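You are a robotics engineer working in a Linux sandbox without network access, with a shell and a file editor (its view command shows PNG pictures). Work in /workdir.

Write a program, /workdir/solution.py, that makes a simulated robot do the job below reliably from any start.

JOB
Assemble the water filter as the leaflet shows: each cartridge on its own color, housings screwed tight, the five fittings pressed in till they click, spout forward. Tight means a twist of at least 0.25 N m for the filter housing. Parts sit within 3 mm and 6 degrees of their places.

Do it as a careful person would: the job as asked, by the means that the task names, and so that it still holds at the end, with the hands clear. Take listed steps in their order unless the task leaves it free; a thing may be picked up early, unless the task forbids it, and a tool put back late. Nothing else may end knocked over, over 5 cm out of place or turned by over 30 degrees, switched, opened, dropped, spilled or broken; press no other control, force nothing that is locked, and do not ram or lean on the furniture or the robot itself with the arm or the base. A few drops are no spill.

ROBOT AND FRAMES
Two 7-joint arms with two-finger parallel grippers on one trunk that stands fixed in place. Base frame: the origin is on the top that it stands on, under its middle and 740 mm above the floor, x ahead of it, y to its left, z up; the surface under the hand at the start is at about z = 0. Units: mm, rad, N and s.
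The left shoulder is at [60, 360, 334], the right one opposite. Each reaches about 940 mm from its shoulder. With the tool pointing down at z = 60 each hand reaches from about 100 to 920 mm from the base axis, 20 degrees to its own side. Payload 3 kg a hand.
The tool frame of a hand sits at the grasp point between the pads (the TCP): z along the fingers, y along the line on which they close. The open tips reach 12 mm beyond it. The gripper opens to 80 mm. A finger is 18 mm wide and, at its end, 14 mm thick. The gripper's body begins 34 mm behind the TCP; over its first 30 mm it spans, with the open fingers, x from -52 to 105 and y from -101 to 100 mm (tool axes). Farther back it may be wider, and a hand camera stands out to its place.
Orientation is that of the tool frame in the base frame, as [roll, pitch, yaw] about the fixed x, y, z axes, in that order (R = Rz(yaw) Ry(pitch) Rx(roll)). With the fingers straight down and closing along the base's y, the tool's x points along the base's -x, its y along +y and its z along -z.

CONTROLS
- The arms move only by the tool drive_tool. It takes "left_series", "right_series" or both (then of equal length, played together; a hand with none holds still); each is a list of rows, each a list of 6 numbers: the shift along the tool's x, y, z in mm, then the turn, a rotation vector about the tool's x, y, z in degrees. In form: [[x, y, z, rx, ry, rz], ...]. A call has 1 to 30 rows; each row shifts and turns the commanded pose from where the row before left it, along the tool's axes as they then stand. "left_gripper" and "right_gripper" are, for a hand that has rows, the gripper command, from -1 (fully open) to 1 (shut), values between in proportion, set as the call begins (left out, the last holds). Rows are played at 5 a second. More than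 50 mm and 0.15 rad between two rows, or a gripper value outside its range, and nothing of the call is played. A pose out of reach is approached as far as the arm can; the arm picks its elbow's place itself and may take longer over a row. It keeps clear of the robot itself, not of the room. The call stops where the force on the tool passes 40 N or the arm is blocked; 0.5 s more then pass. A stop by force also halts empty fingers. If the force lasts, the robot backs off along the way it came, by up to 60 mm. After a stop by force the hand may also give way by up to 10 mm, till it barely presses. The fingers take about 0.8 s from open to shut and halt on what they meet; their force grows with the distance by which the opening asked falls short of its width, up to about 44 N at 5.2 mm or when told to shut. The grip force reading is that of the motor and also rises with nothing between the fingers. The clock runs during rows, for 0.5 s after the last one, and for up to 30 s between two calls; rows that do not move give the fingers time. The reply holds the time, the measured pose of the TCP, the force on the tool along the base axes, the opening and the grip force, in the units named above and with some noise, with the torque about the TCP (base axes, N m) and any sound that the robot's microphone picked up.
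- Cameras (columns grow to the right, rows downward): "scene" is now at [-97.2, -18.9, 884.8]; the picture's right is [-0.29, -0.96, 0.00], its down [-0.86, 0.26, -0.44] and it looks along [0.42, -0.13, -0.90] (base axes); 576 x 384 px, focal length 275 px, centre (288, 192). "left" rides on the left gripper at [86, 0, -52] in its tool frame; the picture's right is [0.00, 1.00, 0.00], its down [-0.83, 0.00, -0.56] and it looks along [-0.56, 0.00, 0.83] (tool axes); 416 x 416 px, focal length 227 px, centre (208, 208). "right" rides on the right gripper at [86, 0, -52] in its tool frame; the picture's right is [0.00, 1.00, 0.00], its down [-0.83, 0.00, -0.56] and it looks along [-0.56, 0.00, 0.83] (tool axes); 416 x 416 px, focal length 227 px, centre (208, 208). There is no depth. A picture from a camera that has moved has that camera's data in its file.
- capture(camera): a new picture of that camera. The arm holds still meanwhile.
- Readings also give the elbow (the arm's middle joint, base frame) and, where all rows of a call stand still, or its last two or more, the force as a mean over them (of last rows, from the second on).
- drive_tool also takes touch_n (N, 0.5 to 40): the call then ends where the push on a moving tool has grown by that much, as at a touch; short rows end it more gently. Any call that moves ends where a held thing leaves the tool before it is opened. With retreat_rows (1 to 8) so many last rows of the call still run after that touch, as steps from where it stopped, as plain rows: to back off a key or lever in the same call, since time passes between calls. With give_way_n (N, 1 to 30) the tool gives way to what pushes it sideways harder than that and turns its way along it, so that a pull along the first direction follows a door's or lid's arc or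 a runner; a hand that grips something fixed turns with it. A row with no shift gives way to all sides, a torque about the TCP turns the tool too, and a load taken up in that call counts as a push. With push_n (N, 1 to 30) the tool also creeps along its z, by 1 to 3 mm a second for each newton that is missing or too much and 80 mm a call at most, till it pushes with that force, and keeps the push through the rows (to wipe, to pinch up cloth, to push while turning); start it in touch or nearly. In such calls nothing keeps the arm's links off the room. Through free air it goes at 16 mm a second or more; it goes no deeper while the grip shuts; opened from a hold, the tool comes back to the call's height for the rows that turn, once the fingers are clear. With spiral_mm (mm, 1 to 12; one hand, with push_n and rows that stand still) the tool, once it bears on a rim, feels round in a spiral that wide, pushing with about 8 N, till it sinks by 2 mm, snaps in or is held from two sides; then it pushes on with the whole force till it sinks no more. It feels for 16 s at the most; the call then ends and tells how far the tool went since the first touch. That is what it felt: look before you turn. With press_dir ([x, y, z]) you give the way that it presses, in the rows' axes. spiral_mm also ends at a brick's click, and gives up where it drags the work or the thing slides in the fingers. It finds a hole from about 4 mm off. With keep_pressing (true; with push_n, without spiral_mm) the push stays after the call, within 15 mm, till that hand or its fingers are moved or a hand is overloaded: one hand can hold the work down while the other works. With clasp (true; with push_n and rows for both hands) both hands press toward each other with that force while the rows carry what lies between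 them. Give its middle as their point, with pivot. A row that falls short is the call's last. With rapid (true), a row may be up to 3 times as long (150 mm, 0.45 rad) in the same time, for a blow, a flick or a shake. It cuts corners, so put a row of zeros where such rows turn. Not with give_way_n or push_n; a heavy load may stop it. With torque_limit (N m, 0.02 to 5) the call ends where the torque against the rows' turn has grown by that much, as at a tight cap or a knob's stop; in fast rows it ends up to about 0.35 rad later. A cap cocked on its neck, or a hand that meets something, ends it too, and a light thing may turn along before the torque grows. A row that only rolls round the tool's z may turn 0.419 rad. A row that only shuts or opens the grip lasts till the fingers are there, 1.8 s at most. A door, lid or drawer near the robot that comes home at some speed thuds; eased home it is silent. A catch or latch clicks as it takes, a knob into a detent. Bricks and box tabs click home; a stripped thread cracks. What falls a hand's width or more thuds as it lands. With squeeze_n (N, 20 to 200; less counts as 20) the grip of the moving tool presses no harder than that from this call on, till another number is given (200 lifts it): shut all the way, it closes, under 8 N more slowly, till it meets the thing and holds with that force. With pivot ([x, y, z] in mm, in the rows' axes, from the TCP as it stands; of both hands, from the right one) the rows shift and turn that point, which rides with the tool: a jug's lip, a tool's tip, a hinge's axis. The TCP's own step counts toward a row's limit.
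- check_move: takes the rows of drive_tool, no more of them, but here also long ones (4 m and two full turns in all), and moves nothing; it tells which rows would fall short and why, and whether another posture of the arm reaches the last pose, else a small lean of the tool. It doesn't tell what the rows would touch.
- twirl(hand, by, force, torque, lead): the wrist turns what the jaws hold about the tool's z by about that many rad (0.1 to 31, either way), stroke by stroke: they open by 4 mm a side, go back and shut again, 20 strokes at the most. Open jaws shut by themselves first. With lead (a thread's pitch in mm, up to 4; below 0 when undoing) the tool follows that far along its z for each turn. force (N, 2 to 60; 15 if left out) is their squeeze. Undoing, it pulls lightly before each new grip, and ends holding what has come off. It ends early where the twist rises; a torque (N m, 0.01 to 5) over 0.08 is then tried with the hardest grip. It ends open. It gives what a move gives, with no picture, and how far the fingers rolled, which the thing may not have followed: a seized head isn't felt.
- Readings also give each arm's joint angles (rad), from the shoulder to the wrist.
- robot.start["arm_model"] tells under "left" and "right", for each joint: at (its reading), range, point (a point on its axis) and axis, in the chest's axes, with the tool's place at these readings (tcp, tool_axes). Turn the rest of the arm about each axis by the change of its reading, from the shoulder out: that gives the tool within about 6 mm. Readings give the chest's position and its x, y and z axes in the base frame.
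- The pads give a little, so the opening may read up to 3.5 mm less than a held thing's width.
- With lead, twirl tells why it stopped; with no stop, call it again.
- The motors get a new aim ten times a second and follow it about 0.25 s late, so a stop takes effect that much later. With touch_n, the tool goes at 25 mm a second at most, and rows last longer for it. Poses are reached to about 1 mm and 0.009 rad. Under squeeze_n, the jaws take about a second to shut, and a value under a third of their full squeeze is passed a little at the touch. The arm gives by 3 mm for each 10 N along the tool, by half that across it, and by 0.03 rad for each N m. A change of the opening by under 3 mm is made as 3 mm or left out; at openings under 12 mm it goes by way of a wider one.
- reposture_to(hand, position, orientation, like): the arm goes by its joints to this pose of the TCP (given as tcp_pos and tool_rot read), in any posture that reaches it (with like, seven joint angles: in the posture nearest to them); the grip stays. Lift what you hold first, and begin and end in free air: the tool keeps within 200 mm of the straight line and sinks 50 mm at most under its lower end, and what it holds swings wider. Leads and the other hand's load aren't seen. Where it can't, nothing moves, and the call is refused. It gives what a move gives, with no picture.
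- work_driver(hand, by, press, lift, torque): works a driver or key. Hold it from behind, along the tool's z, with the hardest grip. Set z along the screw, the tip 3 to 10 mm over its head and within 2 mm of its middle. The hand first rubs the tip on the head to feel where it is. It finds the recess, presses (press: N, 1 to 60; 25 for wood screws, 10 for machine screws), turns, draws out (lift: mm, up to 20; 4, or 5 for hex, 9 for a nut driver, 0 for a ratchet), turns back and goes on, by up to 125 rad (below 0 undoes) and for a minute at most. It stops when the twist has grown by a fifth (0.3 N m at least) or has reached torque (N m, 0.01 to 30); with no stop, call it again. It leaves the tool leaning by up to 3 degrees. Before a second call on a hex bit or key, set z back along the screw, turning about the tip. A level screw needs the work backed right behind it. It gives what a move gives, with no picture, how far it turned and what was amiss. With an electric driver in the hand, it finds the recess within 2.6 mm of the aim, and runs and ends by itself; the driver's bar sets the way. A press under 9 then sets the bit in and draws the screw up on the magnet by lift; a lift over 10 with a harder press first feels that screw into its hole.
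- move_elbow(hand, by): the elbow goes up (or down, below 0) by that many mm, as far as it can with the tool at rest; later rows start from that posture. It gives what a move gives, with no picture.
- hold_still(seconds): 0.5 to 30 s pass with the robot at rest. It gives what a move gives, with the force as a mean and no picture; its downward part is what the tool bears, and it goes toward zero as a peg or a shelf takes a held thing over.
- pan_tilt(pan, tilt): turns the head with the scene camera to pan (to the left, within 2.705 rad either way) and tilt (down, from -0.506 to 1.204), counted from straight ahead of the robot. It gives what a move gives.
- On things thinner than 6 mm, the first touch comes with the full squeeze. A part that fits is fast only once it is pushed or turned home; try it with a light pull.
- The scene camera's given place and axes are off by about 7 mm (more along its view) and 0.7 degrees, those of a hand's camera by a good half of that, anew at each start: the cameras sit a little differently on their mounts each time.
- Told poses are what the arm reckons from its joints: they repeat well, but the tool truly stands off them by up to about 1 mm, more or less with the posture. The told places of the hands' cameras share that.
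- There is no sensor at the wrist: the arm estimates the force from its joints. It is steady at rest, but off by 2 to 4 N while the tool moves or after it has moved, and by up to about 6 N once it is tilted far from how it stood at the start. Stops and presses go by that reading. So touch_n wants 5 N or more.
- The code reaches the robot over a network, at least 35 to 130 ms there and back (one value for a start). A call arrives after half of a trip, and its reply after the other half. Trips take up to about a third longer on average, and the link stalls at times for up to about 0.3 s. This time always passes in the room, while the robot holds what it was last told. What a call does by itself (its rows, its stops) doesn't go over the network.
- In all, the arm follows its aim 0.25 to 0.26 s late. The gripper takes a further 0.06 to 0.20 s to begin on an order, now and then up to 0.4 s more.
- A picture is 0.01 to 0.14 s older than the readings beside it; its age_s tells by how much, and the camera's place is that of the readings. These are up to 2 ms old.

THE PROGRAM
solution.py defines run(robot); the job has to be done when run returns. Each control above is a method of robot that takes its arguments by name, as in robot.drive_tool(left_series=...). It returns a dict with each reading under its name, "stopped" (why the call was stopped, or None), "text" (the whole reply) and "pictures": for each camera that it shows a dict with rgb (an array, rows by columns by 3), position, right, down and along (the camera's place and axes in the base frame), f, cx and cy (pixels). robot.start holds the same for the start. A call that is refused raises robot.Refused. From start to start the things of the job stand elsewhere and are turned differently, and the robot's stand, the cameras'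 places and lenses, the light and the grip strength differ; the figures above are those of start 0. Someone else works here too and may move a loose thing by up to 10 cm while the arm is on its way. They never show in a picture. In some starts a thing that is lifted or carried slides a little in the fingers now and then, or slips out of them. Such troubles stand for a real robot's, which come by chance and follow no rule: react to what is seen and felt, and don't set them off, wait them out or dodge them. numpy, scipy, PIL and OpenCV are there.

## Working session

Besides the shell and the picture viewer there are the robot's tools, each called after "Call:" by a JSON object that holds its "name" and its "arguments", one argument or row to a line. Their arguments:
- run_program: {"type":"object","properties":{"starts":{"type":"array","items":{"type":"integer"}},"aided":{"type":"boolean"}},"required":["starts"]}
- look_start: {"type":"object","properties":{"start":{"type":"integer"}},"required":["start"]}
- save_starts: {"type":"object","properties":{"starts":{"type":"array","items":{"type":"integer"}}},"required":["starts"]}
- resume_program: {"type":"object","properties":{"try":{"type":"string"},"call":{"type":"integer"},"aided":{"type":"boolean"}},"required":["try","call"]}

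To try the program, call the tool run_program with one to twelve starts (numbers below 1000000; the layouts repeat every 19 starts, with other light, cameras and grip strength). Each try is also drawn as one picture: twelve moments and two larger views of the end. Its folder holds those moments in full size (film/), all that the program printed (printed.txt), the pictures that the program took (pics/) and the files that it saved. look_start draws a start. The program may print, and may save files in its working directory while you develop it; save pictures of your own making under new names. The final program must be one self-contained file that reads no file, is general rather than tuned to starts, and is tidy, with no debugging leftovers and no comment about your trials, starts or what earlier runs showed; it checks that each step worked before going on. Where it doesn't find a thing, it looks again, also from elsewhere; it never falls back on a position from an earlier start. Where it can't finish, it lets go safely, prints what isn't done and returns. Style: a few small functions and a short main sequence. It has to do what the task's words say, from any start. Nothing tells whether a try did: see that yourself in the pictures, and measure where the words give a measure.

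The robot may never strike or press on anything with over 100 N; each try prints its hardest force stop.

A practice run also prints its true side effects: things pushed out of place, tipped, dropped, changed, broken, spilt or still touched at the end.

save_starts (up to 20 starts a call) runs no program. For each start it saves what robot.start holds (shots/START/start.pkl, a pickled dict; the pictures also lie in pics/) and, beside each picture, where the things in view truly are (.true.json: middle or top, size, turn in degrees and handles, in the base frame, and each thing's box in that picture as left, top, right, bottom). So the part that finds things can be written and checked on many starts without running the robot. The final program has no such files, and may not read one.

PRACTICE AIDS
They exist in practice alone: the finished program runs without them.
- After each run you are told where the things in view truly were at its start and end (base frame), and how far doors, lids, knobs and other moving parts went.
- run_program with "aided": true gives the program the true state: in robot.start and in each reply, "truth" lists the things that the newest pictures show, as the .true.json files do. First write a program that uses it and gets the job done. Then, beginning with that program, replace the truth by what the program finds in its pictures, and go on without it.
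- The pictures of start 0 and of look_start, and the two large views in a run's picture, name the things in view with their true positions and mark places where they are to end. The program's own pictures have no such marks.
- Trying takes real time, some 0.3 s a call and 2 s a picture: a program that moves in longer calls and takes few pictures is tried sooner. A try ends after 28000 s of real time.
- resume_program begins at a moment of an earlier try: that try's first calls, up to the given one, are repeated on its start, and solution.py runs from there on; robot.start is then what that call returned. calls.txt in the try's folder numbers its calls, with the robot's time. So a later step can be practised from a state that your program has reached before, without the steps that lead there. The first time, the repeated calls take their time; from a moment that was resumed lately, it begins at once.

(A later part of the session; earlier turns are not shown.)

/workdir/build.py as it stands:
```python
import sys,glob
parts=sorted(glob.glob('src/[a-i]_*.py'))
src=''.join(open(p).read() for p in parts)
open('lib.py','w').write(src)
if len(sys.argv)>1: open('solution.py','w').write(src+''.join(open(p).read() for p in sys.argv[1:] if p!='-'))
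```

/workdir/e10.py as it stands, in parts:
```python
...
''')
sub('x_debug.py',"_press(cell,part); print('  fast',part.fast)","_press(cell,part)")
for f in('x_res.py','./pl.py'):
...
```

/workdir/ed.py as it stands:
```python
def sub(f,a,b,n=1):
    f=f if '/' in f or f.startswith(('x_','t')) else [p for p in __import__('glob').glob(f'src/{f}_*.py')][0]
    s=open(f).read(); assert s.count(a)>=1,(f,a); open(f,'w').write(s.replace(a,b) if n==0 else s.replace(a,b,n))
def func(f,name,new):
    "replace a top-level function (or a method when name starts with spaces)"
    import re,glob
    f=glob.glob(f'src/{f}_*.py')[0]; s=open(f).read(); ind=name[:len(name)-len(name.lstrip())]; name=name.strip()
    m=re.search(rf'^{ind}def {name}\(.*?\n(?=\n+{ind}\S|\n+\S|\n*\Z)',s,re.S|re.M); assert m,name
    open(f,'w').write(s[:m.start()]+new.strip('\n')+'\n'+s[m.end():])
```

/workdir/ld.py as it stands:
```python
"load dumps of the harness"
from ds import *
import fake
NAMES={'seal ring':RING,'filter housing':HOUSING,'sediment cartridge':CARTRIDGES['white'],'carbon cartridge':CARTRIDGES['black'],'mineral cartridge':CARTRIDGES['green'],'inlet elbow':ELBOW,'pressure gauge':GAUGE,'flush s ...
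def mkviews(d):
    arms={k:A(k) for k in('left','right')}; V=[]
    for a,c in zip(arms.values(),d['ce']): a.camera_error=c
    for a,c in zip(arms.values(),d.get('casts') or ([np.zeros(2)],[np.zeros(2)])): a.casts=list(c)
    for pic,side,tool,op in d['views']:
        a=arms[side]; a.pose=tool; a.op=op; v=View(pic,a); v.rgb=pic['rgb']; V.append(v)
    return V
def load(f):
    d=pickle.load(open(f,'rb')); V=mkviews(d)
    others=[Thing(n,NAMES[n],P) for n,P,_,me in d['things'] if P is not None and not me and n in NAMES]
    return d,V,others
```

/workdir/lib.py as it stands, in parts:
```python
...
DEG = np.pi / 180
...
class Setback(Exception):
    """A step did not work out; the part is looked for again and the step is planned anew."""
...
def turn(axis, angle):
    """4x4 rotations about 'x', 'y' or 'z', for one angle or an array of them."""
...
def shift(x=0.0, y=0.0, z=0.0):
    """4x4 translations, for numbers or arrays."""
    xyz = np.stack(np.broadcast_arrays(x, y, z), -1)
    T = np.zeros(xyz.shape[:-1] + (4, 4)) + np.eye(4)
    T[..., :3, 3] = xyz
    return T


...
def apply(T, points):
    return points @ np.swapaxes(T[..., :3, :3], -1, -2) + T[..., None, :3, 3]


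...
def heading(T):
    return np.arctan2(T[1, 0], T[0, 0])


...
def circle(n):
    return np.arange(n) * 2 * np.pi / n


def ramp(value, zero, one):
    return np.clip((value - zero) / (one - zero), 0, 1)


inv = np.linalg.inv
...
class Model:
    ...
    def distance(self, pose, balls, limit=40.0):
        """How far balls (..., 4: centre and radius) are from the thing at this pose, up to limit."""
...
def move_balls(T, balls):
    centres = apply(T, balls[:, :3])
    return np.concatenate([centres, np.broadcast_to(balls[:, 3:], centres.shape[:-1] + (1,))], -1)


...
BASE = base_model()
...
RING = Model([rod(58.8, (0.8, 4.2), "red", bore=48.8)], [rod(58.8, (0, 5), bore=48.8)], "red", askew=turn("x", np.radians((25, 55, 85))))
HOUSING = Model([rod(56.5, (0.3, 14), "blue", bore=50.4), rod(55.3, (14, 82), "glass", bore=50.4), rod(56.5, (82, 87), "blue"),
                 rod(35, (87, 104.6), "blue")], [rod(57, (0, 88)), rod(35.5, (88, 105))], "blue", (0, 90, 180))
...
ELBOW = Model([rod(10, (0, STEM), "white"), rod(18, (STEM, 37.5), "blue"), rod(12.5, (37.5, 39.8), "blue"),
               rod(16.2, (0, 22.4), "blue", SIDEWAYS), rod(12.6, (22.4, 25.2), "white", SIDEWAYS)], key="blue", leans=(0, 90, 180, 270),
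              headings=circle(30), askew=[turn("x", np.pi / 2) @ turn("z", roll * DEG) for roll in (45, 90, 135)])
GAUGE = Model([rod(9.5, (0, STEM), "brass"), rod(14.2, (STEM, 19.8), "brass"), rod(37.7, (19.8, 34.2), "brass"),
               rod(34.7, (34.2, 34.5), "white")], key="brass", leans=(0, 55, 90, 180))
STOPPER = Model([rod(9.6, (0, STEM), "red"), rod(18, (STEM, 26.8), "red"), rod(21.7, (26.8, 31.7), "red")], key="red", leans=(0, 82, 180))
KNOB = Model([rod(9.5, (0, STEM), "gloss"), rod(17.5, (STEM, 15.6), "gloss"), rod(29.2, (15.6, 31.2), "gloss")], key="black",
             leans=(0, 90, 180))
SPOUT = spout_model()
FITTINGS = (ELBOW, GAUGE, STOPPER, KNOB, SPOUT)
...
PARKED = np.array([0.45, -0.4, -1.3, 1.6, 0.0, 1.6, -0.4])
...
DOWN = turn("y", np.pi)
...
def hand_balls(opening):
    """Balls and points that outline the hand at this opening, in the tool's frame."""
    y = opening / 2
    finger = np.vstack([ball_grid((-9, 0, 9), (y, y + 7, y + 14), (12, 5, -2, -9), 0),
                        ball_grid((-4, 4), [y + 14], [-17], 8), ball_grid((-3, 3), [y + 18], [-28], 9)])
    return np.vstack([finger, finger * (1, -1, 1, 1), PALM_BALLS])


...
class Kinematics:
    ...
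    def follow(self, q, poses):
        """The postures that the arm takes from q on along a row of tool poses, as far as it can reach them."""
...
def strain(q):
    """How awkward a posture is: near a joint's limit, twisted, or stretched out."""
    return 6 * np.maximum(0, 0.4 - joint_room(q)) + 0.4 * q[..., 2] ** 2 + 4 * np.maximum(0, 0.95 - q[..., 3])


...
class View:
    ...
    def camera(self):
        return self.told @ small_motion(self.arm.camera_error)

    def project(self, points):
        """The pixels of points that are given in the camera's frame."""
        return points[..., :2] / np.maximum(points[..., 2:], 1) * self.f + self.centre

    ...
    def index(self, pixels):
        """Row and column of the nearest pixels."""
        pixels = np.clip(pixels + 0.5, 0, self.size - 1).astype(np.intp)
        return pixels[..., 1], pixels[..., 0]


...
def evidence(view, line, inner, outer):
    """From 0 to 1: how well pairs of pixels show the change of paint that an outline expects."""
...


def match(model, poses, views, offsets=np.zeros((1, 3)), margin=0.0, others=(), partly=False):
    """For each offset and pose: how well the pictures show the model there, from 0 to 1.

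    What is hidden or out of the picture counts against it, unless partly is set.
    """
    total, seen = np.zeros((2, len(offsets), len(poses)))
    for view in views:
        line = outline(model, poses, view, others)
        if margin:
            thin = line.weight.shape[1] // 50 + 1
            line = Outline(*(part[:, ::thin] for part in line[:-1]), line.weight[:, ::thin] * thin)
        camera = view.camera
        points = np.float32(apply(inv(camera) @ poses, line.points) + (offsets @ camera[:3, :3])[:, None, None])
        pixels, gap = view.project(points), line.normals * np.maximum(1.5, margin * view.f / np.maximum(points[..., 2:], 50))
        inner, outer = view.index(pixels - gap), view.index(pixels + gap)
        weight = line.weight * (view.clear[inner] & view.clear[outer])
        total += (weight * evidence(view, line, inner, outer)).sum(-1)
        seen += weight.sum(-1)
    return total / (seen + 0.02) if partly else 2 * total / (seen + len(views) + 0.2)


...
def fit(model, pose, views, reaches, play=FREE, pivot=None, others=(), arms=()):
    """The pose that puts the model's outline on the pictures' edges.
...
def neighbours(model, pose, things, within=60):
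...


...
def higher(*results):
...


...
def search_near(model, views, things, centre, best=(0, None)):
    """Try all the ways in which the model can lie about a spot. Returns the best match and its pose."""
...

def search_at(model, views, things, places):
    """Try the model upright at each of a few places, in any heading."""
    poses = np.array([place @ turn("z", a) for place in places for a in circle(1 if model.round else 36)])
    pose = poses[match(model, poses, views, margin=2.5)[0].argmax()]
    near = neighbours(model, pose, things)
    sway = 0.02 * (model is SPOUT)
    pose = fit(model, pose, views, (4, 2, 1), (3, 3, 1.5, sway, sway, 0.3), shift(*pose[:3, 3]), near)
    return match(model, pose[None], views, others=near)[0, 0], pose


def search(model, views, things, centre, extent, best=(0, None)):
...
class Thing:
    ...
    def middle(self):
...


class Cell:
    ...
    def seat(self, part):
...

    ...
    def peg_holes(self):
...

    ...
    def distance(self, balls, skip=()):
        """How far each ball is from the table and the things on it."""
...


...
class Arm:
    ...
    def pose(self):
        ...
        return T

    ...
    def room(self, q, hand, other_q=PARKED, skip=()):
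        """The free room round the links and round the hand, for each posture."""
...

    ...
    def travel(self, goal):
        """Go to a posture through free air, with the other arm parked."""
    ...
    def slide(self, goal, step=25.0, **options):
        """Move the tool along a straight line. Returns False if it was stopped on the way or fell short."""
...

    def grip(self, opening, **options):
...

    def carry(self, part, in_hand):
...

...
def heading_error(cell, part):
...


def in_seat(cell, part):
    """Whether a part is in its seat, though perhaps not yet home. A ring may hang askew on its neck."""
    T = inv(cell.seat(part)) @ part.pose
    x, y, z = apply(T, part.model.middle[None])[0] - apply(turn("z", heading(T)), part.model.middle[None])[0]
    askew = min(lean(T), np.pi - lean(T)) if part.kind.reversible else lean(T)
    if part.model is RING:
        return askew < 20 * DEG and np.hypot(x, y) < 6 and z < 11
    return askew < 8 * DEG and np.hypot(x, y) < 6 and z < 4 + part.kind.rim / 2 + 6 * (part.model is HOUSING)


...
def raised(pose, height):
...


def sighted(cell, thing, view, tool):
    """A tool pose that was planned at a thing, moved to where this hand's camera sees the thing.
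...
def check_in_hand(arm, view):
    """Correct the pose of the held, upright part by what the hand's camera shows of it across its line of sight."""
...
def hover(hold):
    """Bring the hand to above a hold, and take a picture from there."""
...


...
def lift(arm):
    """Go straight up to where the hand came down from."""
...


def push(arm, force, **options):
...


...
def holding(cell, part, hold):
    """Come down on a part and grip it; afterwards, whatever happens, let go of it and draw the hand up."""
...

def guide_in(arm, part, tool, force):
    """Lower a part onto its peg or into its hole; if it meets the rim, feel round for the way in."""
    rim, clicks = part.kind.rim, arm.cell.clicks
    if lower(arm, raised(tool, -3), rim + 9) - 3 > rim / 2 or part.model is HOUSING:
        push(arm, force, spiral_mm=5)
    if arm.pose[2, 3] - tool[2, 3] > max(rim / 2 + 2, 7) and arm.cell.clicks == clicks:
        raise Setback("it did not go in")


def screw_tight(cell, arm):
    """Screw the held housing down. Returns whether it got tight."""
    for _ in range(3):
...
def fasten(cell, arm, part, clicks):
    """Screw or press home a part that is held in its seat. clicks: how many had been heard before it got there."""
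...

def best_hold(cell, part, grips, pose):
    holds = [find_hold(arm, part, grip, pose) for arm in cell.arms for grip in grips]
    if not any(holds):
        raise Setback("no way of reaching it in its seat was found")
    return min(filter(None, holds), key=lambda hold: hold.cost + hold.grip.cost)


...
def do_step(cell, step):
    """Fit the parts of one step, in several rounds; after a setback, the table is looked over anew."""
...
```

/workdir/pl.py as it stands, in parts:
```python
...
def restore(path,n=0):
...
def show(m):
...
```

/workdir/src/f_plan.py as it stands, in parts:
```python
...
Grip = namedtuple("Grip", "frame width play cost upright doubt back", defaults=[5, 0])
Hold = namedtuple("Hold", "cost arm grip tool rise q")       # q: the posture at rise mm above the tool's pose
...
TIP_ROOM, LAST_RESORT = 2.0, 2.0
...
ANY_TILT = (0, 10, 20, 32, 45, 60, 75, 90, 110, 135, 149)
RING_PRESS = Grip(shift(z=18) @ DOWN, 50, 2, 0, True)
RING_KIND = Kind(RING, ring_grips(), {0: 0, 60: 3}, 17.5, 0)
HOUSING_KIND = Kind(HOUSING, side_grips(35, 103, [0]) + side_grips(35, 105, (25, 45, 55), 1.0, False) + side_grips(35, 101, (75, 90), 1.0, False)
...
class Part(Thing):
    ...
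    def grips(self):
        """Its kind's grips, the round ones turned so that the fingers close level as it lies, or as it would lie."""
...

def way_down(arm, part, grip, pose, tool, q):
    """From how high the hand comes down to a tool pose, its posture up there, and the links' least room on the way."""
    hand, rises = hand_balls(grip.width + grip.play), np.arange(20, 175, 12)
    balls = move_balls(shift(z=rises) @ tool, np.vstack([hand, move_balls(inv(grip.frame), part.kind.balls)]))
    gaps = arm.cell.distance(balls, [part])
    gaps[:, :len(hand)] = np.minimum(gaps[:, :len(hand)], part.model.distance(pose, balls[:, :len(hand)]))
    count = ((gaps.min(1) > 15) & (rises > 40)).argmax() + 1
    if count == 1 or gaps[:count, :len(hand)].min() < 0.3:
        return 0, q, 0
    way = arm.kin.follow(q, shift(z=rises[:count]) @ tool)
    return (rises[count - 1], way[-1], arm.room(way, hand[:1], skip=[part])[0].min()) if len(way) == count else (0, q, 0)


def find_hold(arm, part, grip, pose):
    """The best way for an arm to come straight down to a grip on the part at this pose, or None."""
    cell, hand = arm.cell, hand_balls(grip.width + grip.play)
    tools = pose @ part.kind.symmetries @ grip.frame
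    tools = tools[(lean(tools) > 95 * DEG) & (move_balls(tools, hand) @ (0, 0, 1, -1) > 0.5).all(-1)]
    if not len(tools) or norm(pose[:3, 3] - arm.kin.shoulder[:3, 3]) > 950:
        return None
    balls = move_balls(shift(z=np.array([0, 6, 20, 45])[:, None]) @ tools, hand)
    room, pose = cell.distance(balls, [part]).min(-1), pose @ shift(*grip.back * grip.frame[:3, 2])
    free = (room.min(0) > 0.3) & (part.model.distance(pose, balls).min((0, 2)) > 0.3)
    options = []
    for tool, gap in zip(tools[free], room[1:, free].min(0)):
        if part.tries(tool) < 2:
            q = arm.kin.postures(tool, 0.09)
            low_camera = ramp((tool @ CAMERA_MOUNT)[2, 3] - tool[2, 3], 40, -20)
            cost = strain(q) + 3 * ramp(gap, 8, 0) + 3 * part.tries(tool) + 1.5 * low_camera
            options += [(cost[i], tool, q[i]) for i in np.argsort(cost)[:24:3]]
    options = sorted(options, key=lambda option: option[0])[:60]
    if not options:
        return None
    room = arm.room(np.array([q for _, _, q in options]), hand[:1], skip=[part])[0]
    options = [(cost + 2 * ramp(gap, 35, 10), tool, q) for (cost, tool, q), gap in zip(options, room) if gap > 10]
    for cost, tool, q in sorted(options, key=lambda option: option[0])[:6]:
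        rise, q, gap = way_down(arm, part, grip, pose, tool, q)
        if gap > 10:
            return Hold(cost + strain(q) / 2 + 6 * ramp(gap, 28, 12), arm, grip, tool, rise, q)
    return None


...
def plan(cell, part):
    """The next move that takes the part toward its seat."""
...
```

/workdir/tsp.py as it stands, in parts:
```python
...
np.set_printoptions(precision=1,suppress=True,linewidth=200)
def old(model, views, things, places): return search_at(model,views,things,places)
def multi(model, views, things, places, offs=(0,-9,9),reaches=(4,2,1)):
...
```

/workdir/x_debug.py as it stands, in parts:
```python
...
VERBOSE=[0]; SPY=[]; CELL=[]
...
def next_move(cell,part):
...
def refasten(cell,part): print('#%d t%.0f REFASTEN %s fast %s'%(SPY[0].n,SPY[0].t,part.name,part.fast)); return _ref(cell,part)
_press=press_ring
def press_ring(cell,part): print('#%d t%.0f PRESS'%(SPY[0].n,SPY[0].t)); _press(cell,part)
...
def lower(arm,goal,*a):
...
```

```bash
cd /workdir && export OMP_NUM_THREADS=1; cat > t.py <<'EOF'
from pl import *
np.set_printoptions(precision=1,suppress=True,linewidth=200)
cell,parts,me=restore('runs/027_start57/p0956.pkl',0)
def wd(arm, part, grip, pose, tool, q):
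    hand, rises = hand_balls(grip.width + grip.play), np.arange(20, 175, 12)
    balls = move_balls(shift(z=rises) @ tool, np.vstack([hand, move_balls(inv(grip.frame), part.kind.balls)]))
    gaps = arm.cell.distance(balls, [part])
    gaps[:, :len(hand)] = np.minimum(gaps[:, :len(hand)], part.model.distance(pose, balls[:, :len(hand)]))
    count = ((gaps.min(1) > 15) & (rises > 40)).argmax() + 1
    way = arm.kin.follow(q, shift(z=rises[:count]) @ tool)
    print(arm.side,q,count,len(way),gaps.min(1),arm.room(way, hand[:1], skip=[part])[0] if len(way) else '')
    return _wd(arm, part, grip, pose, tool, q)
_wd=lib.way_down; lib.way_down=wd
for P in (me.pose,cell.peg_holes()[4]@turn('z',-60*DEG)):
  print('pose')
  for g in me.grips():
    if g.play>5: 
        h=find_hold(cell.arms[1],me,g,P)
        if h: print('OK',h.cost)
EOF
python3 t.py
```

```text
pose
right [ 1.2  1.5 -1.3  2.8  1.2  2.2 -0.8] 1 1 [ 4.2  4.6  4.6  9.3  9.3  9.3  9.3  9.3  9.3  9.3  9.3  9.9 14.2] [40.]
right [ 1.1  1.2 -1.3  2.8  1.1  2.  -0.6] 1 1 [ 4.2  4.6  4.6  9.3  9.3  9.3  9.3  9.3  9.3  9.3  9.3  9.9 14.2] [40.]
right [ 1.   0.7 -1.3  2.9  0.9  1.6 -0.4] 1 1 [ 4.2  4.6  4.6  9.3  9.3  9.3  9.3  9.3  9.3  9.3  9.3  9.9 14.2] [40.]
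right [ 0.9  0.6 -1.3  2.9  0.8  1.5 -0.4] 1 1 [ 4.2  4.6  4.6  9.3  9.3  9.3  9.3  9.3  9.3  9.3  9.3  9.9 14.2] [40.]
right [ 0.5  0.2 -1.1  2.9  0.5  1.2 -0.1] 1 0 [ 4.2  4.6  4.6  9.3  9.3  9.3  9.3  9.3  9.3  9.3  9.3  9.9 14.2] 
right [-2.7  1.6  1.1  2.9 -1.   1.8  1.3] 1 1 [ 4.2  4.6  4.6  9.3  9.3  9.3  9.3  9.3  9.3  9.3  9.3  9.9 14.2] [23.7]
right [ 0.9  1.3 -1.2  2.7  1.   2.2 -0.8] 1 1 [ 4.2  4.6  4.5 10.  14.6 14.6 14.6 14.6 14.6 14.6 14.6 14.6 14.6] [40.]
right [ 0.8  1.1 -1.1  2.7  0.9  2.  -0.7] 1 1 [ 4.2  4.6  4.5 10.  14.6 14.6 14.6 14.6 14.6 14.6 14.6 14.6 14.6] [40.]
right [ 0.7  1.  -1.1  2.7  0.9  1.9 -0.6] 1 1 [ 4.2  4.6  4.5 10.  14.6 14.6 14.6 14.6 14.6 14.6 14.6 14.6 14.6] [40.]
right [-0.4  0.3 -0.3  2.8  0.5  1.4 -0.1] 1 1 [ 4.2  4.6  4.5 10.  14.6 14.6 14.6 14.6 14.6 14.6 14.6 14.6 14.6] [40.]
right [-0.7  0.3 -0.   2.8  0.4  1.3  0. ] 1 1 [ 4.2  4.6  4.5 10.  14.6 14.6 14.6 14.6 14.6 14.6 14.6 14.6 14.6] [40.]
right [-0.9  0.3  0.1  2.8  0.3  1.3  0. ] 1 1 [ 4.2  4.6  4.5 10.  14.6 14.6 14.6 14.6 14.6 14.6 14.6 14.6 14.6] [40.]
pose
right [ 1.2  1.5 -1.3  2.8  1.1  2.2 -0.8] 5 5 [ 5.   5.   5.1 10.5 15.8 15.8 15.8 15.8 15.8 15.8 15.8 16.1 16.1] [40. 40. 40. 40. 40.]
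OK 2.6328579299244215
right [ 0.9  1.3 -1.2  2.6  1.   2.2 -0.8] 5 5 [ 5.   5.   5.1 10.4 16.1 16.1 16.1 16.1 16.1 16.1 16.1 16.1 16.1] [40. 40. 40. 40. 40.]
OK 1.2112039921676523
```

```bash
cd /workdir && export OMP_NUM_THREADS=1; cat > t2.py <<'EOF'
from ld import *
import resource,time,tracemalloc
rss=lambda:resource.getrusage(0).ru_maxrss//1024
print('import',rss())
d,V,others=load('runs/027_start58/b0017.pkl'); print('views',rss())
tracemalloc.start()
for n,m,c in (('base',BASE,(305,150)),('housing',HOUSING,(415,35)),('ring',RING,(251,405)),('gauge',GAUGE,(177,-41)),('elbow',ELBOW,(220,-291)),('knob',KNOB,(404,-94)),('stopper',STOPPER,(334,-324)),('spout',SPOUT,(294,-240))):
    tracemalloc.reset_peak(); t=time.time(); s,P=search_near(m,V,[],np.array(c,float)); print(n,'%.2f'%s,tracemalloc.get_traced_memory()[1]>>20,'MB',rss(),'%.1fs'%(time.time()-t))
EOF
python3 t2.py
```

```text
import 83
views 151
base 0.51 27 MB 173 0.9s
housing 0.59 56 MB 217 1.4s
ring 0.30 152 MB 320 1.3s
gauge 0.57 116 MB 320 1.5s
elbow 0.42 314 MB 487 4.6s
knob 0.44 52 MB 487 2.2s
stopper 0.60 45 MB 487 1.8s
spout 0.28 140 MB 487 3.7s
```

```bash
cd /workdir && export OMP_NUM_THREADS=1; cat > /tmp/ed2.py <<'EOF'
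from ed import *
# memory
sub('d','''        camera = view.camera
        points = np.float32(apply(inv(camera) @ poses, line.points) + (offsets @ camera[:3, :3])[:, None, None])
        pixels, gap = view.project(points), line.normals * np.maximum(1.5, margin * view.f / np.maximum(points[..., 2:], 50))
        inner, outer = view.index(pixels - gap), view.index(pixels + gap)
        weight = line.weight * (view.clear[inner] & view.clear[outer])
        total += (weight * evidence(view, line, inner, outer)).sum(-1)
        seen += weight.sum(-1)
''','''        local, shifts = apply(inv(view.camera) @ poses, line.points), offsets @ view.camera[:3, :3]
        for some in (slice(i, i + 20) for i in range(0, len(offsets), 20)):
            points = np.float32(local + shifts[some, None, None])
            pixels, gap = view.project(points), line.normals * np.maximum(1.5, margin * view.f / np.maximum(points[..., 2:], 50))
            inner, outer = view.index(pixels - gap), view.index(pixels + gap)
            weight = line.weight * (view.clear[inner] & view.clear[outer])
            total[some] += (weight * evidence(view, line, inner, outer)).sum(-1)
            seen[some] += weight.sum(-1)
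''')
func('d','search_at','''
def search_at(model, views, things, places):
    """Try the model upright at each of a few places, in any heading."""
    poses = np.array([place @ turn("z", a) for place in places for a in circle(1 if model.round else 36)])
    rough = poses[match(model, poses, views, margin=2.5)[0].argmax()]
    near, sway = neighbours(model, rough, things), 0.02 * (model is SPOUT)
    poses = [fit(model, rough @ turn("z", a * DEG), views, (4, 2, 1), (3, 3, 1.5, sway, sway, 0.3), shift(*rough[:3, 3]), near)
             for a in ([0] if model.round else (0, -5, 5, -11, 11))]
    return higher(*((match(model, pose[None], views, others=near)[0, 0], pose) for pose in poses))
''')
# hover room graded
func('f','way_down','''
def way_down(arm, part, grip, pose, tool, q):
    """From how high the hand comes down to a tool pose, its posture up there, and the cost of that way; or None."""
    hand, rises = hand_balls(grip.width + grip.play), np.arange(20, 175, 12)
    balls = move_balls(shift(z=rises) @ tool, np.vstack([hand, move_balls(inv(grip.frame), part.kind.balls)]))
    gaps = arm.cell.distance(balls, [part])
    gaps[:, :len(hand)] = np.minimum(gaps[:, :len(hand)], part.model.distance(pose, balls[:, :len(hand)]))
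    room = np.minimum(gaps.min(1) // 1, 15) * (rises > 40)
    top = room.argmax()
    if room[top] < 8 or gaps[:top + 1, :len(hand)].min() < 0.3:
        return None
    way = arm.kin.follow(q, shift(z=rises[:top + 1]) @ tool)
    gap = arm.room(way, hand[:1], skip=[part])[0].min() if len(way) > top else 0
    return (rises[top], way[-1], 15 - room[top] + strain(way[-1]) / 2 + 6 * ramp(gap, 28, 12)) if gap > 10 else None
''')
sub('f','''        rise, q, gap = way_down(arm, part, grip, pose, tool, q)
        if gap > 10:
            return Hold(cost + strain(q) / 2 + 6 * ramp(gap, 28, 12), arm, grip, tool, rise, q)
''','''        if way := way_down(arm, part, grip, pose, tool, q):
            return Hold(cost + way[2], arm, grip, tool, *way[:2])
''')
sub('f','''def find_hold(arm, part, grip, pose):
    """The best way for an arm to come straight down to a grip on the part at this pose, or None."""
    cell, hand = arm.cell, hand_balls(grip.width + grip.play)
    tools = pose @ part.kind.symmetries @ grip.frame
''','''def find_hold(arm, part, grip, pose, any_side=True):
    """The best way for an arm to come straight down to a grip on the part at this pose, or None."""
    cell, hand = arm.cell, hand_balls(grip.width + grip.play)
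    tools = pose @ part.kind.symmetries[:None if any_side else 1] @ grip.frame
''')
sub('f','''RING_PRESS = Grip(shift(z=18) @ DOWN, 50, 2, 0, True)
''','')
sub('h','''def best_hold(cell, part, grips, pose):
    holds = [find_hold(arm, part, grip, pose) for arm''','''def best_hold(cell, part, grips, pose, any_side=True):
    holds = [find_hold(arm, part, grip, pose, any_side) for arm''')
func('h','press_ring','''
def settle_ring(cell, part):
    """Sweep a ring that hangs on its neck to the middle, and push it down with the tips of the open fingers."""
    x, y, _ = apply(inv(cell.seat(part)), part.middle()[None])[0]
    size, play = 2 * RING.high[0], min(2 * np.hypot(x, y) + 6, 21)
    sweeps = [Grip(turn("z", np.arctan2(x, -y) + a) @ shift(z=13) @ DOWN, size, play, 12 * np.sin(a) ** 2, True) for a in circle(24)]
    hold = best_hold(cell, part, sweeps, cell.seat(part), any_side=False)
    arm = hold.arm
    part.tried.append(hold.tool)
    arm.grip(size + play)
    tool = sighted(cell, cell.base, hover(hold), hold.tool)
    lower(arm, raised(tool, -3), 24)
    arm.grip(size - 1)
    arm.grip(size + play)
    if arm.slide(raised(tool, 30), touch_n=12):
        arm.grip(size - 7)
        lower(arm, raised(tool, 5), 20)
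    lift(arm)
''')
sub('i','press_ring','settle_ring'); sub('x_debug.py','press_ring','settle_ring',0)
sub('g','''askew < 20 * DEG and np.hypot(x, y) < 6 and z < 11''','''askew < 30 * DEG and np.hypot(x, y) < 9 and z < 17''')
# spout: look first if it had to be felt in
func('h','guide_in','''
def guide_in(arm, part, tool, force):
    """Lower a part onto its peg or into its hole. Returns whether it met the rim, and the way in had to be felt for."""
    rim, clicks = part.kind.rim, arm.cell.clicks
    felt = lower(arm, raised(tool, -3), rim + 9) - 3 > rim / 2 or part.model is HOUSING
    if felt:
        push(arm, force, spiral_mm=5)
    if arm.pose[2, 3] - tool[2, 3] > max(rim / 2 + 2, 7) and arm.cell.clicks == clicks:
        raise Setback("it did not go in")
    return felt
''')
func('h','put','''
def insert(cell, part, hold, tool):
    """Fit the held part into its seat. One whose heading is in doubt is left standing loose, to be looked at first."""
    arm, clicks = hold.arm, cell.clicks
    doubt = not part.model.round and hold.grip.cost >= LAST_RESORT
    felt = guide_in(arm, part, tool, 8 if doubt or part.model is SPOUT else 10 if part.model is HOUSING else 20)
    if doubt or (felt and part.model is SPOUT):
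        part.fast = cell.clicks > clicks
    else:
        fasten(cell, arm, part, clicks)
        if part.model in FITTINGS and not part.fast:
            raise Setback("it did not click home")


def put(cell, part, hold, stop):
    """Take the held part to a stop, and set it down or fit it there."""
    arm = hold.arm
    lift(arm)
    view = hover(hold)
    if stop.fixture is cell.base and part.model not in (RING, HOUSING, SPOUT):
        check_in_hand(arm, view)
    tool = hold.tool @ inv(hold.grip.frame) @ inv(arm.in_hand)
    if stop.fixture:
        tool = sighted(cell, stop.fixture, view, tool)
    if not stop.fixture or part.model is RING:  # a ring is let go just over its neck
        if lower(arm, tool if stop.fixture else raised(tool, -7), 14) > 35:
            raise Setback("something is in the way where it is to go")
    elif stop.fixture is cell.base:
        insert(cell, part, hold, tool)
    else:
        guide_in(arm, part, tool, 8)
    if stop.fixture is cell.base:
        arm.carry(part, inv(arm.pose) @ cell.seat(part))
''')
EOF
python3 /tmp/ed2.py; python3 build.py; python3 t2.py; cat > t.py <<'EOF'
from pl import *
np.set_printoptions(precision=1,suppress=True,linewidth=200)
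cell,parts,me=restore('runs/027_start57/p0956.pkl',0)
import time; t=time.time()
show(plan(cell,me)); print(time.time()-t)
cell,parts,me=restore('runs/027_start57/p0485.pkl',0); lib.locate=lambda c,p:None
p,m=next_move(cell,me); show(m)
EOF
python3 t.py; cat x_e1.py; grep -n "^17[3-7] " runs/027_start66/calls.txt;  grep -n "^8\(2[0-2]\|39\|4[01]\) " runs/027_start67/calls.txt
```

```text
import 83
views 152
base 0.51 16 MB 165 0.9s
housing 0.59 9 MB 165 1.4s
ring 0.30 12 MB 165 1.1s
gauge 0.57 12 MB 165 1.3s
elbow 0.42 36 MB 177 4.5s
knob 0.44 6 MB 177 2.2s
stopper 0.60 5 MB 177 1.9s
spout 0.28 26 MB 177 3.8s
right tilt 75 w9/10 cost 1.3,2.4,0.0 peg board [ 269. -379.   14.] lean 0 hd -30
1.157015085220337
right tilt 75 w9/10 cost 1.3,0.0,1.2 peg board [ 189. -380.   14.] lean 0 hd -60
def _run(robot):
    cell,steps,part=restore('/workdir/runs/023_start35/p1008.pkl')
    do_step(cell,steps[-1])
    for arm in cell.arms: arm.travel(PARKED)
173:173 326.7 s capture
174:174 329.2 s reposture_to
175:175 329.4 s capture
176:176 335.3 s drive_tool
177:177 338.2 s reposture_to
820:820 1651.5 s reposture_to
821:821 1651.5 s capture
822:822 1655.1 s reposture_to
839:839 1688.3 s reposture_to
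840:840 1688.4 s capture
841:841 1692.5 s drive_tool
```

```bash
cd /workdir && cat > x_e1.py <<'EOF'
def _run(robot):
    cell,steps,part=restore('/workdir/runs/027_start66/p0175.pkl'); VERBOSE[0]=1
    do_step(cell,steps[0])
    for arm in cell.arms: arm.travel(PARKED)
EOF
python3 build.py x_debug.py x_res.py x_e1.py
```

```text
(no output)
```

Call:
{"name": "resume_program", "arguments": {
  "try": "027_start66",
  "call": 175,
  "aided": true
}}

```text
start 66: the program ran to its end; ended at 388 s after 32 calls; force stops 0; side effects: none; picture: runs/028_start66/film.png
truly, at the start (base frame, mm): sediment cartridge middle [415.0, 504.0, 49.0], turned 43.0 degrees; carbon cartridge middle [474.0, 260.0, 39.0], turned -30.0 degrees; seal ring middle [205.0, 375.0, 21.0], turned -90.0 degrees; mineral cartridge middle [329.0, 516.0, 49.0], turned -139.0 degrees; filter housing middle [416.0, 99.0, 29.0], turned 91.0 degrees; filter housing middle [397.0, -153.0, 39.0], turned -125.0 degrees; filter housing middle [503.0, -261.0, 38.0], turned 134.0 degrees; inlet elbow middle [179.0, -238.0, 13.0], turned 110.0 degrees; pressure gauge middle [299.0, -312.0, 13.0], turned -6.0 degrees; flush stopper middle [169.0, -118.0, 10.0], turned 115.0 degrees; tap knob middle [356.0, -293.0, 26.0], turned -23.0 degrees; filter spout middle [294.0, -240.0, 74.0], turned -90.0 degrees; water filter leaflet middle [637.0, 121.0, 133.0], turned -91.0 degrees; red t-shirt middle [852.0, -188.0, 22.0], its own corners (two of the hem, then the upper outer ends) [[801.0, -195.0, 5.0], [820.0, -186.0, 2.0], [890.0, -245.0, 1.0], [768.0, -110.0, 1.0]], the middle of its top edge [900.0, -144.0, 2.0], 23% lying open; gray rib board middle [310.0, 465.0, 9.0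], turned -90.0 degrees; gray peg board middle [355.0, -155.0, 13.0], turned -90.0 degrees
truly, at the end (base frame, mm): seal ring middle [334.0, 150.0, 42.0], turned 124.0 degrees; sediment cartridge middle [415.0, 504.0, 49.0], turned 43.0 degrees; seal ring middle [334.0, 64.0, 42.0], turned -66.0 degrees; carbon cartridge middle [474.0, 260.0, 39.0], turned -30.0 degrees; seal ring middle [335.0, 235.0, 42.0], turned 166.0 degrees; mineral cartridge middle [329.0, 516.0, 49.0], turned -139.0 degrees; filter housing middle [416.0, 99.0, 29.0], turned 91.0 degrees; filter housing middle [397.0, -153.0, 39.0], turned -125.0 degrees; filter housing middle [503.0, -261.0, 38.0], turned 134.0 degrees; inlet elbow middle [179.0, -238.0, 13.0], turned 110.0 degrees; pressure gauge middle [299.0, -312.0, 13.0], turned -6.0 degrees; flush stopper middle [169.0, -118.0, 10.0], turned 115.0 degrees; tap knob middle [356.0, -293.0, 26.0], turned -23.0 degrees; filter spout middle [294.0, -240.0, 74.0], turned -90.0 degrees
END t388 real 58 cpu 6 setbacks 0  #28 see seal ring 0.52 at [333.  65.  41.] lean 0 err [-1.1  1.3 -0.9] tilt 0
```

```bash
cd /workdir && cut -c1-200 runs/028_start66/out.txt; cat > x_e1.py <<'EOF'
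def _run(robot):
    global guide_in
    cell,steps,part=restore('/workdir/runs/027_start67/p0840.pkl'); VERBOSE[0]=1
    global locate
    real=locate; n=[0]
    def first(cell,part):           # keep the misread heading for the first move, to see the loose path put it right
        n[0]+=1
        if n[0]>1: real(cell,part)
    locate=first
    do_step(cell,steps[-1])
    for arm in cell.arms: arm.travel(PARKED)
EOF
python3 build.py x_debug.py x_res.py x_e1.py
```

```text
 #4 refit filter base 0.53>0.54 by [ 0.  -0.1  0. ] 0.2deg; at [305. 150.  32.] lean 0 hd 0 err [-0.4  0.5 -0.5] tilt 0 yaw 0
 #4 see seal ring 0.79 at [340.  63.  53.] lean 22 err [0.2 0.1 0.5] tilt 22 
#4 t334 PRESS
  #5 t339 drive r [ 347.5 -803.3  552.4] F [2. 2. 0.] op 76.2 
 #12 refit filter base 0.36>0.49 by [-1.4  0.6  0. ] 0.0deg; at [303. 151.  32.] lean 0 hd -0 err [-1.7  1.3 -0.5] tilt 0 yaw 0
  #13 t351 drive r [333.2  65.5 127.5] F [ 0.  0. -1.] op 76.2 
  #14 t354 drive r [332.8  64.5  73.1] F [ 3.  1. -1.] op 76.2 
  #15 t358 drive r [333.6  65.   51.5] F [ 0. -1. -2.] op 76.2 stopped in row 16: touch
  #16 t360 drive r [334.2  64.8  51.9] F [ 4.  1. -0.] op 58.8 
  #17 t361 drive r [333.2  64.5  51.8] F [1. 1. 0.] op 76.8 
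  #18 t363 drive r [333.3  66.   82.2] F [0. 1. 1.] op 76.8 
  #19 t364 drive r [333.3  65.5  81.8] F [ 1.  1. -0.] op 51.6 
  #20 t365 drive r [333.2  65.6  77.3] F [2. 1. 0.] op 51.6 
  #21 t366 drive r [333.2  64.6  77.1] F [2. 1. 0.] op 51.6 
  #22 t370 drive r [333.6  65.1  57.7] F [ 2.  2. -2.] op 51.6 
  #23 t371 drive r [333.4  64.5 132.1] F [ 1.  0. -1.] op 51.6 
 #28 refit filter base 0.42>0.48 by [-1.2  0.9  0. ] 0.2deg; at [303. 151.  32.] lean 0 hd 0 err [-1.6  1.5 -0.5] tilt 0 yaw 0
 #28 see seal ring 0.52 at [333.  65.  41.] lean 0 err [-1.1  1.3 -0.9] tilt 0 
END t388 real 58 cpu 6
```

Call:
{"name": "resume_program", "arguments": {
  "try": "027_start67",
  "call": 840,
  "aided": true
}}

```text
start 67: the program ran to its end; ended at 1939 s after 163 calls; force stops 0; side effects: none; picture: runs/029_start67/film.png
truly, at the start (base frame, mm): sediment cartridge middle [464.0, 478.0, 49.0], turned 161.0 degrees; carbon cartridge middle [476.0, 233.0, 39.0], turned -179.0 degrees; seal ring middle [227.0, 385.0, 21.0], turned -81.0 degrees; mineral cartridge middle [352.0, 525.0, 49.0], turned 168.0 degrees; filter housing middle [506.0, 49.0, 29.0], turned -86.0 degrees; filter housing middle [430.0, -183.0, 39.0], turned -33.0 degrees; filter housing middle [479.0, -279.0, 38.0], turned 38.0 degrees; inlet elbow middle [161.0, -162.0, 9.0], turned -63.0 degrees; pressure gauge middle [260.0, -304.0, 18.0], turned 66.0 degrees; flush stopper middle [157.0, -234.0, 9.0], turned 177.0 degrees; tap knob middle [325.0, -279.0, 26.0], turned 86.0 degrees; filter spout middle [294.0, -240.0, 74.0], turned -90.0 degrees; water filter leaflet middle [645.0, 150.0, 133.0], turned -90.0 degrees; gray peg board middle [355.0, -155.0,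 13.0], turned -90.0 degrees; gray rib board middle [317.0, 490.0, 9.0], turned -81.0 degrees; filter base middle [305.0, 150.0, 32.0], turned -90.0 degrees
truly, at the end (base frame, mm): sediment cartridge middle [334.0, 238.0, 78.0], turned -41.0 degrees; carbon cartridge middle [334.0, 152.0, 78.0], turned 14.0 degrees; seal ring middle [335.0, 237.0, 41.0], turned -67.0 degrees; mineral cartridge middle [335.0, 66.0, 78.0], turned 62.0 degrees; filter housing middle [335.0, 66.0, 96.0], turned -77.0 degrees; filter housing middle [334.0, 238.0, 96.0], turned -22.0 degrees; filter housing middle [335.0, 152.0, 96.0], turned -37.0 degrees; inlet elbow middle [260.0, 268.0, 62.0], turned -90.0 degrees; pressure gauge middle [260.0, 204.0, 59.0], turned -13.0 degrees; flush stopper middle [261.0, 148.0, 57.0], turned -56.0 degrees; tap knob middle [261.0, 96.0, 57.0], turned 57.0 degrees; filter spout middle [238.0, 39.0, 102.0], turned -79.0 degrees; gray rib board middle [317.0, 490.0, 9.0], turned -81.0 degrees
CRASH
END t1939 real 285 cpu 51 setbacks 7 <run_path>.Setback: a step of the leaflet could not be finished
```

```bash
cd /workdir; head -24 runs/029_start67/out.txt | cut -c1-220
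```

```text
#0 t0 MOVE filter spout: left tilt -15 w9/10 cost 0.1,0.3,0.9 rise 56,56 -> filter base [260.  46.  41.] lean 0
  #1 t1692 drive l [ 294.3 -250.6  195.7] F [ 0. -0.  0.] op 18.6 
 #5 refit filter spout 0.40>0.41 by [-1.3  0.1  0. ] 0.0deg; at [ 294. -234.   73.] lean 3 hd -11 err [-0.2  4.1 -1. ] tilt 2 yaw 0
  #6 t1697 drive l [ 317.  -239.2  158.3] F [-1. -0. -2.] op 18.6 
  #7 t1699 drive l [ 317.4 -240.3  114.1] F [-1.  0.  0.] op 18.6 
  #8 t1701 drive l [ 316.  -240.5  106.6] F [-0.  1. -0.] op 18.6 
  #9 t1702 drive l [ 316.  -240.4  106.6] F [-1.  1.  0.] op 9.6 
  #10 t1704 drive l [ 315.6 -239.6  162.7] F [ 0. -0. -0.] op 9.6 
 #15 refit filter base 0.28>0.61 by [ 0.9 -2.2  0. ] 0.2deg; at [305. 152.  32.] lean 0 hd 0 err [ 0.  -0.2 -0.5] tilt 0 yaw 0
  #16 t1710 drive l [260.9  43.6 186. ] F [-1.  0. -1.] op 9.6 
  #17 t1712 drive l [260.4  43.3 152.2] F [-0.  0. -1.] op 9.6 
  #18 t1715 drive l [260.2  44.2 134.4] F [-1.  2. -0.] op 9.6 stopped in row 14: touch
  #18 lowered 2.5 [-0.2  0.5]
  #19 t1717 drive22 l [260.5  43.1 133.3] F [-6.  6. 21.] op 9.6 heard: snap
  #20 t1719 drive l [259.9  43.8 133.5] F [ 0.  0. -1.] op 18.6 
  #21 t1720 drive l [260.6  43.9 183.6] F [-1.  0. -1.] op 18.6 
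 #28 refit filter base 0.44>0.57 by [ 0.5 -2.   0. ] 0.1deg; at [305. 152.  32.] lean 0 hd 0 err [-0.3 -0.  -0.5] tilt 0 yaw 0
 #28 see filter spout 0.64 at [238.  40. 102.] lean 0 hd 10 err [-0.4  0.9 -0. ] tilt 0 yaw 11 
  #28 SETBACK it has snapped in askew
filter spout: it has snapped in askew
 #44 survey filter base 0.31 [304. 153.  32.] lean 0 
 #44 survey peg board 0.42 [ 355. -153.   13.] lean 0 
 #53 refit filter base 0.34>0.55 by [1.4 2.6 0. ] 0.3deg; at [306. 156.  32.] lean 0 hd -0 err [ 0.8  3.6 -0.5] tilt 0 yaw 0
 #53 see filter spout 0.68 at [237.  42. 101.] lean 0 hd 11 err [-0.6  3.  -1. ] tilt 0 yaw 11 
```

```bash
cd /workdir && cat > /tmp/ed3.py <<'EOF'
from ed import *
func('h','guide_in','''
def guide_in(arm, part, tool, force):
    """Lower a part onto its peg or into its hole; if it meets the rim, feel round for the way in."""
    rim, clicks = part.kind.rim, arm.cell.clicks
    if lower(arm, raised(tool, -3), rim + 9) - 3 > rim / 2 or part.model is HOUSING:
        push(arm, force, spiral_mm=5)
    if arm.pose[2, 3] - tool[2, 3] > max(rim / 2 + 2, 7) and arm.cell.clicks == clicks:
        raise Setback("it did not go in")
''')
func('h','insert','''
def insert(cell, part, hold, tool):
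    """Fit the held part into its seat. One whose heading is in doubt is left standing loose, to be looked at first."""
    arm, clicks = hold.arm, cell.clicks
    if part.model is SPOUT or (part.model is ELBOW and hold.grip.cost >= LAST_RESORT):
        guide_in(arm, part, tool, 8)
        part.fast = cell.clicks > clicks
    else:
        guide_in(arm, part, tool, 10 if part.model is HOUSING else 20)
        fasten(cell, arm, part, clicks)
        if part.model in FITTINGS and not part.fast:
            raise Setback("it did not click home")
''')
func('h','refasten','''
def refasten(cell, part):
    """Grip a part that stands loose in its seat and turn it to its heading. If that took little, screw or press it home."""
    hold = best_hold(cell, part, [grip for grip in part.kind.grips if grip.upright], part.pose)
    seat, error, arm, clicks = cell.seat(part), heading_error(cell, part), hold.arm, cell.clicks
    with holding(cell, part, hold):
        if not part.model.round:
            arm.slide(seat @ turn("z", -error) @ inv(seat) @ arm.pose, torque_limit=0.5)
        if abs(error) < 4 * DEG:
            fasten(cell, arm, part, clicks)
''')
EOF
python3 /tmp/ed3.py; python3 build.py x_debug.py x_res.py x_e1.py
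```

```text
(no output)
```

Call:
{"name": "resume_program", "arguments": {
  "try": "027_start67",
  "call": 840,
  "aided": true
}}

```text
start 67: the program ran to its end; ended at 1815 s after 75 calls; force stops 0; side effects: none; picture: runs/030_start67/film.png
truly, at the start (base frame, mm): sediment cartridge middle [464.0, 478.0, 49.0], turned 161.0 degrees; carbon cartridge middle [476.0, 233.0, 39.0], turned -179.0 degrees; seal ring middle [227.0, 385.0, 21.0], turned -81.0 degrees; mineral cartridge middle [352.0, 525.0, 49.0], turned 168.0 degrees; filter housing middle [506.0, 49.0, 29.0], turned -86.0 degrees; filter housing middle [430.0, -183.0, 39.0], turned -33.0 degrees; filter housing middle [479.0, -279.0, 38.0], turned 38.0 degrees; inlet elbow middle [161.0, -162.0, 9.0], turned -63.0 degrees; pressure gauge middle [260.0, -304.0, 18.0], turned 66.0 degrees; flush stopper middle [157.0, -234.0, 9.0], turned 177.0 degrees; tap knob middle [325.0, -279.0, 26.0], turned 86.0 degrees; filter spout middle [294.0, -240.0, 74.0], turned -90.0 degrees; water filter leaflet middle [645.0, 150.0, 133.0], turned -90.0 degrees; gray peg board middle [355.0, -155.0, 13.0], turned -90.0 degrees; gray rib board middle [317.0, 490.0, 9.0], turned -81.0 degrees; filter base middle [305.0, 150.0, 32.0], turned -90.0 degrees
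truly, at the end (base frame, mm): seal ring middle [334.0, 152.0, 41.0], turned -96.0 degrees; sediment cartridge middle [334.0, 238.0, 78.0], turned -42.0 degrees; seal ring middle [333.0, 65.0, 41.0], turned 148.0 degrees; carbon cartridge middle [334.0, 152.0, 78.0], turned 14.0 degrees; seal ring middle [335.0, 237.0, 41.0], turned -67.0 degrees; mineral cartridge middle [334.0, 66.0, 78.0], turned 62.0 degrees; filter housing middle [333.0, 66.0, 96.0], turned -78.0 degrees; filter housing middle [334.0, 238.0, 96.0], turned -22.0 degrees; filter housing middle [334.0, 152.0, 96.0], turned -38.0 degrees; inlet elbow middle [261.0, 268.0, 62.0], turned -91.0 degrees; pressure gauge middle [260.0, 204.0, 59.0], turned -13.0 degrees; flush stopper middle [260.0, 148.0, 57.0], turned -56.0 degrees; tap knob middle [260.0, 96.0, 57.0], turned 56.0 degrees; filter spout middle [236.0, 43.0, 102.0], turned -87.0 degrees
END t1815 real 164 cpu 20 setbacks 0  #71 see filter spout 0.63 at [236.  46. 102.] lean 2 hd -1 err [ 0.3  2.9 -0.2] tilt 0 yaw 3
```

```bash
cd /workdir; cut -c1-220 runs/030_start67/out.txt
```

```text
#0 t0 MOVE filter spout: left tilt -15 w9/10 cost 0.1,0.3,0.9 rise 56,56 -> filter base [260.  46.  41.] lean 0
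  #1 t1691 drive l [ 294.2 -250.5  195.6] F [0. 0. 0.] op 18.6 
 #5 refit filter spout 0.38>0.41 by [-1.8  0.1  0. ] 0.0deg; at [ 293. -234.   73.] lean 3 hd -11 err [-0.6  4.1 -1. ] tilt 2 yaw 0
  #6 t1697 drive l [ 316.4 -240.6  158.1] F [-1.  1. -0.] op 18.6 
  #7 t1699 drive l [ 316.3 -240.   114.9] F [-1.  1. -0.] op 18.6 
  #8 t1701 drive l [ 316.  -239.9  106.6] F [-0.  1.  0.] op 18.6 
  #9 t1702 drive l [ 316.1 -239.7  106.4] F [-1.  1. -0.] op 9.6 
  #10 t1703 drive l [ 315.9 -239.8  162.7] F [-1.  0. -1.] op 9.6 
 #15 refit filter base 0.33>0.67 by [ 0.5 -1.8  0. ] 0.3deg; at [305. 152.  32.] lean 0 hd 0 err [-0.4  0.2 -0.5] tilt 0 yaw 0
  #16 t1709 drive l [260.6  43.6 185.8] F [-0. -0. -1.] op 9.6 
  #17 t1711 drive l [260.3  44.1 152.1] F [-0. -0. -0.] op 9.6 
  #18 t1713 drive l [260.8  43.9 144.6] F [-0.  0.  1.] op 9.6 stopped in row 8: touch
  #18 lowered 13.0 [ 0.3 -0.2]
  #19 t1717 drive8 l [260.1  42.6 134.1] F [-1. -0.  1.] op 9.6 the left went: [-0.6, -0.8, -10.7] stopped in row 8: sank/held
  #20 t1718 drive l [260.   42.7 134. ] F [-1. -1.  0.] op 18.6 
  #21 t1719 drive l [260.6  43.6 191.4] F [-0.  1. -1.] op 18.6 
 #28 refit filter base 0.45>0.58 by [ 0.4 -1.8  0. ] 0.3deg; at [305. 152.  32.] lean 0 hd 0 err [-0.4  0.2 -0.5] tilt 0 yaw 0
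 #28 see filter spout 0.60 at [236.  38. 102.] lean 2 hd 15 err [ 0.8 -0.2 -0.1] tilt 3 yaw 14 
#28 t1730 REFASTEN filter spout fast False
  #29 t1735 drive r [ 347.4 -803.8  552.2] F [-2.  3.  1.] op 18.4 
 #36 refit filter spout 0.44>0.49 by [-0.8  0.6  0. ] 0.0deg; at [235.  38. 102.] lean 2 hd 15 err [-0.   0.4 -0.1] tilt 3 yaw 14
  #37 t1748 drive r [256.3  44.7 187.4] F [-2.  2.  0.] op 18.4 
  #38 t1751 drive r [256.   45.8 143.8] F [-3.  2.  4.] op 18.4 
  #39 t1753 drive r [256.6  44.3 136.1] F [-2.  2.  1.] op 18.4 
  #40 t1754 drive r [256.7  44.4 136.1] F [-2.  2.  1.] op 9.6 
  #41 t1755 drive r [256.8  45.3 136. ] F [-0.  2.  2.] op 9.6 
  #42 t1756 drive r [256.9  45.2 136. ] F [-1.  2.  2.] op 18.6 
  #43 t1758 drive r [256.5  45.2 193. ] F [-2.  2. -2.] op 18.6 
 #51 refit filter base 0.39>0.55 by [1.7 1.6 0. ] 0.0deg; at [306. 156.  32.] lean 0 hd -0 err [ 0.8  3.6 -0.5] tilt 0 yaw 0
 #51 see filter spout 0.65 at [235.  47. 102.] lean 1 hd -2 err [0.4 2.8 0.2] tilt 3 yaw 0 
#51 t1770 REFASTEN filter spout fast False
  #52 t1775 drive r [225.8  39.6 223.1] F [-2.  3.  1.] op 18.6 
 #55 refit filter spout 0.44>0.51 by [-1.3 -1.3  0. ] 0.0deg; at [234.  45. 102.] lean 1 hd -2 err [-0.8  1.5  0.2] tilt 3 yaw 0
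  #56 t1781 drive r [257.4  44.5 187.3] F [-2.  2.  2.] op 18.6 
  #57 t1783 drive r [258.   43.6 143.3] F [-1.  3.  1.] op 18.6 
  #58 t1785 drive r [257.2  44.8 136.1] F [-2.  2.  0.] op 18.6 
  #59 t1786 drive r [257.2  44.7 136.2] F [-2.  2.  0.] op 9.6 
  #60 t1787 drive r [257.2  44.7 136.2] F [-1.  1.  1.] op 9.6 
  #61 t1789 drive22 r [259.   44.5 134.6] F [ 1. -8. 21.] op 9.6 heard: snap
  #62 t1790 drive r [259.   44.4 134.5] F [-1.  2.  2.] op 18.6 
  #63 t1792 drive r [256.8  45.1 183.3] F [-2.  2.  0.] op 18.6 
 #71 refit filter base 0.51>0.55 by [0.5 1.7 0. ] 0.1deg; at [305. 156.  32.] lean 0 hd -0 err [ 0.7  3.7 -0.5] tilt 0 yaw 0
 #71 see filter spout 0.63 at [236.  46. 102.] lean 2 hd -1 err [ 0.3  2.9 -0.2] tilt 0 yaw 3 
END t1815 real 164 cpu 20
```

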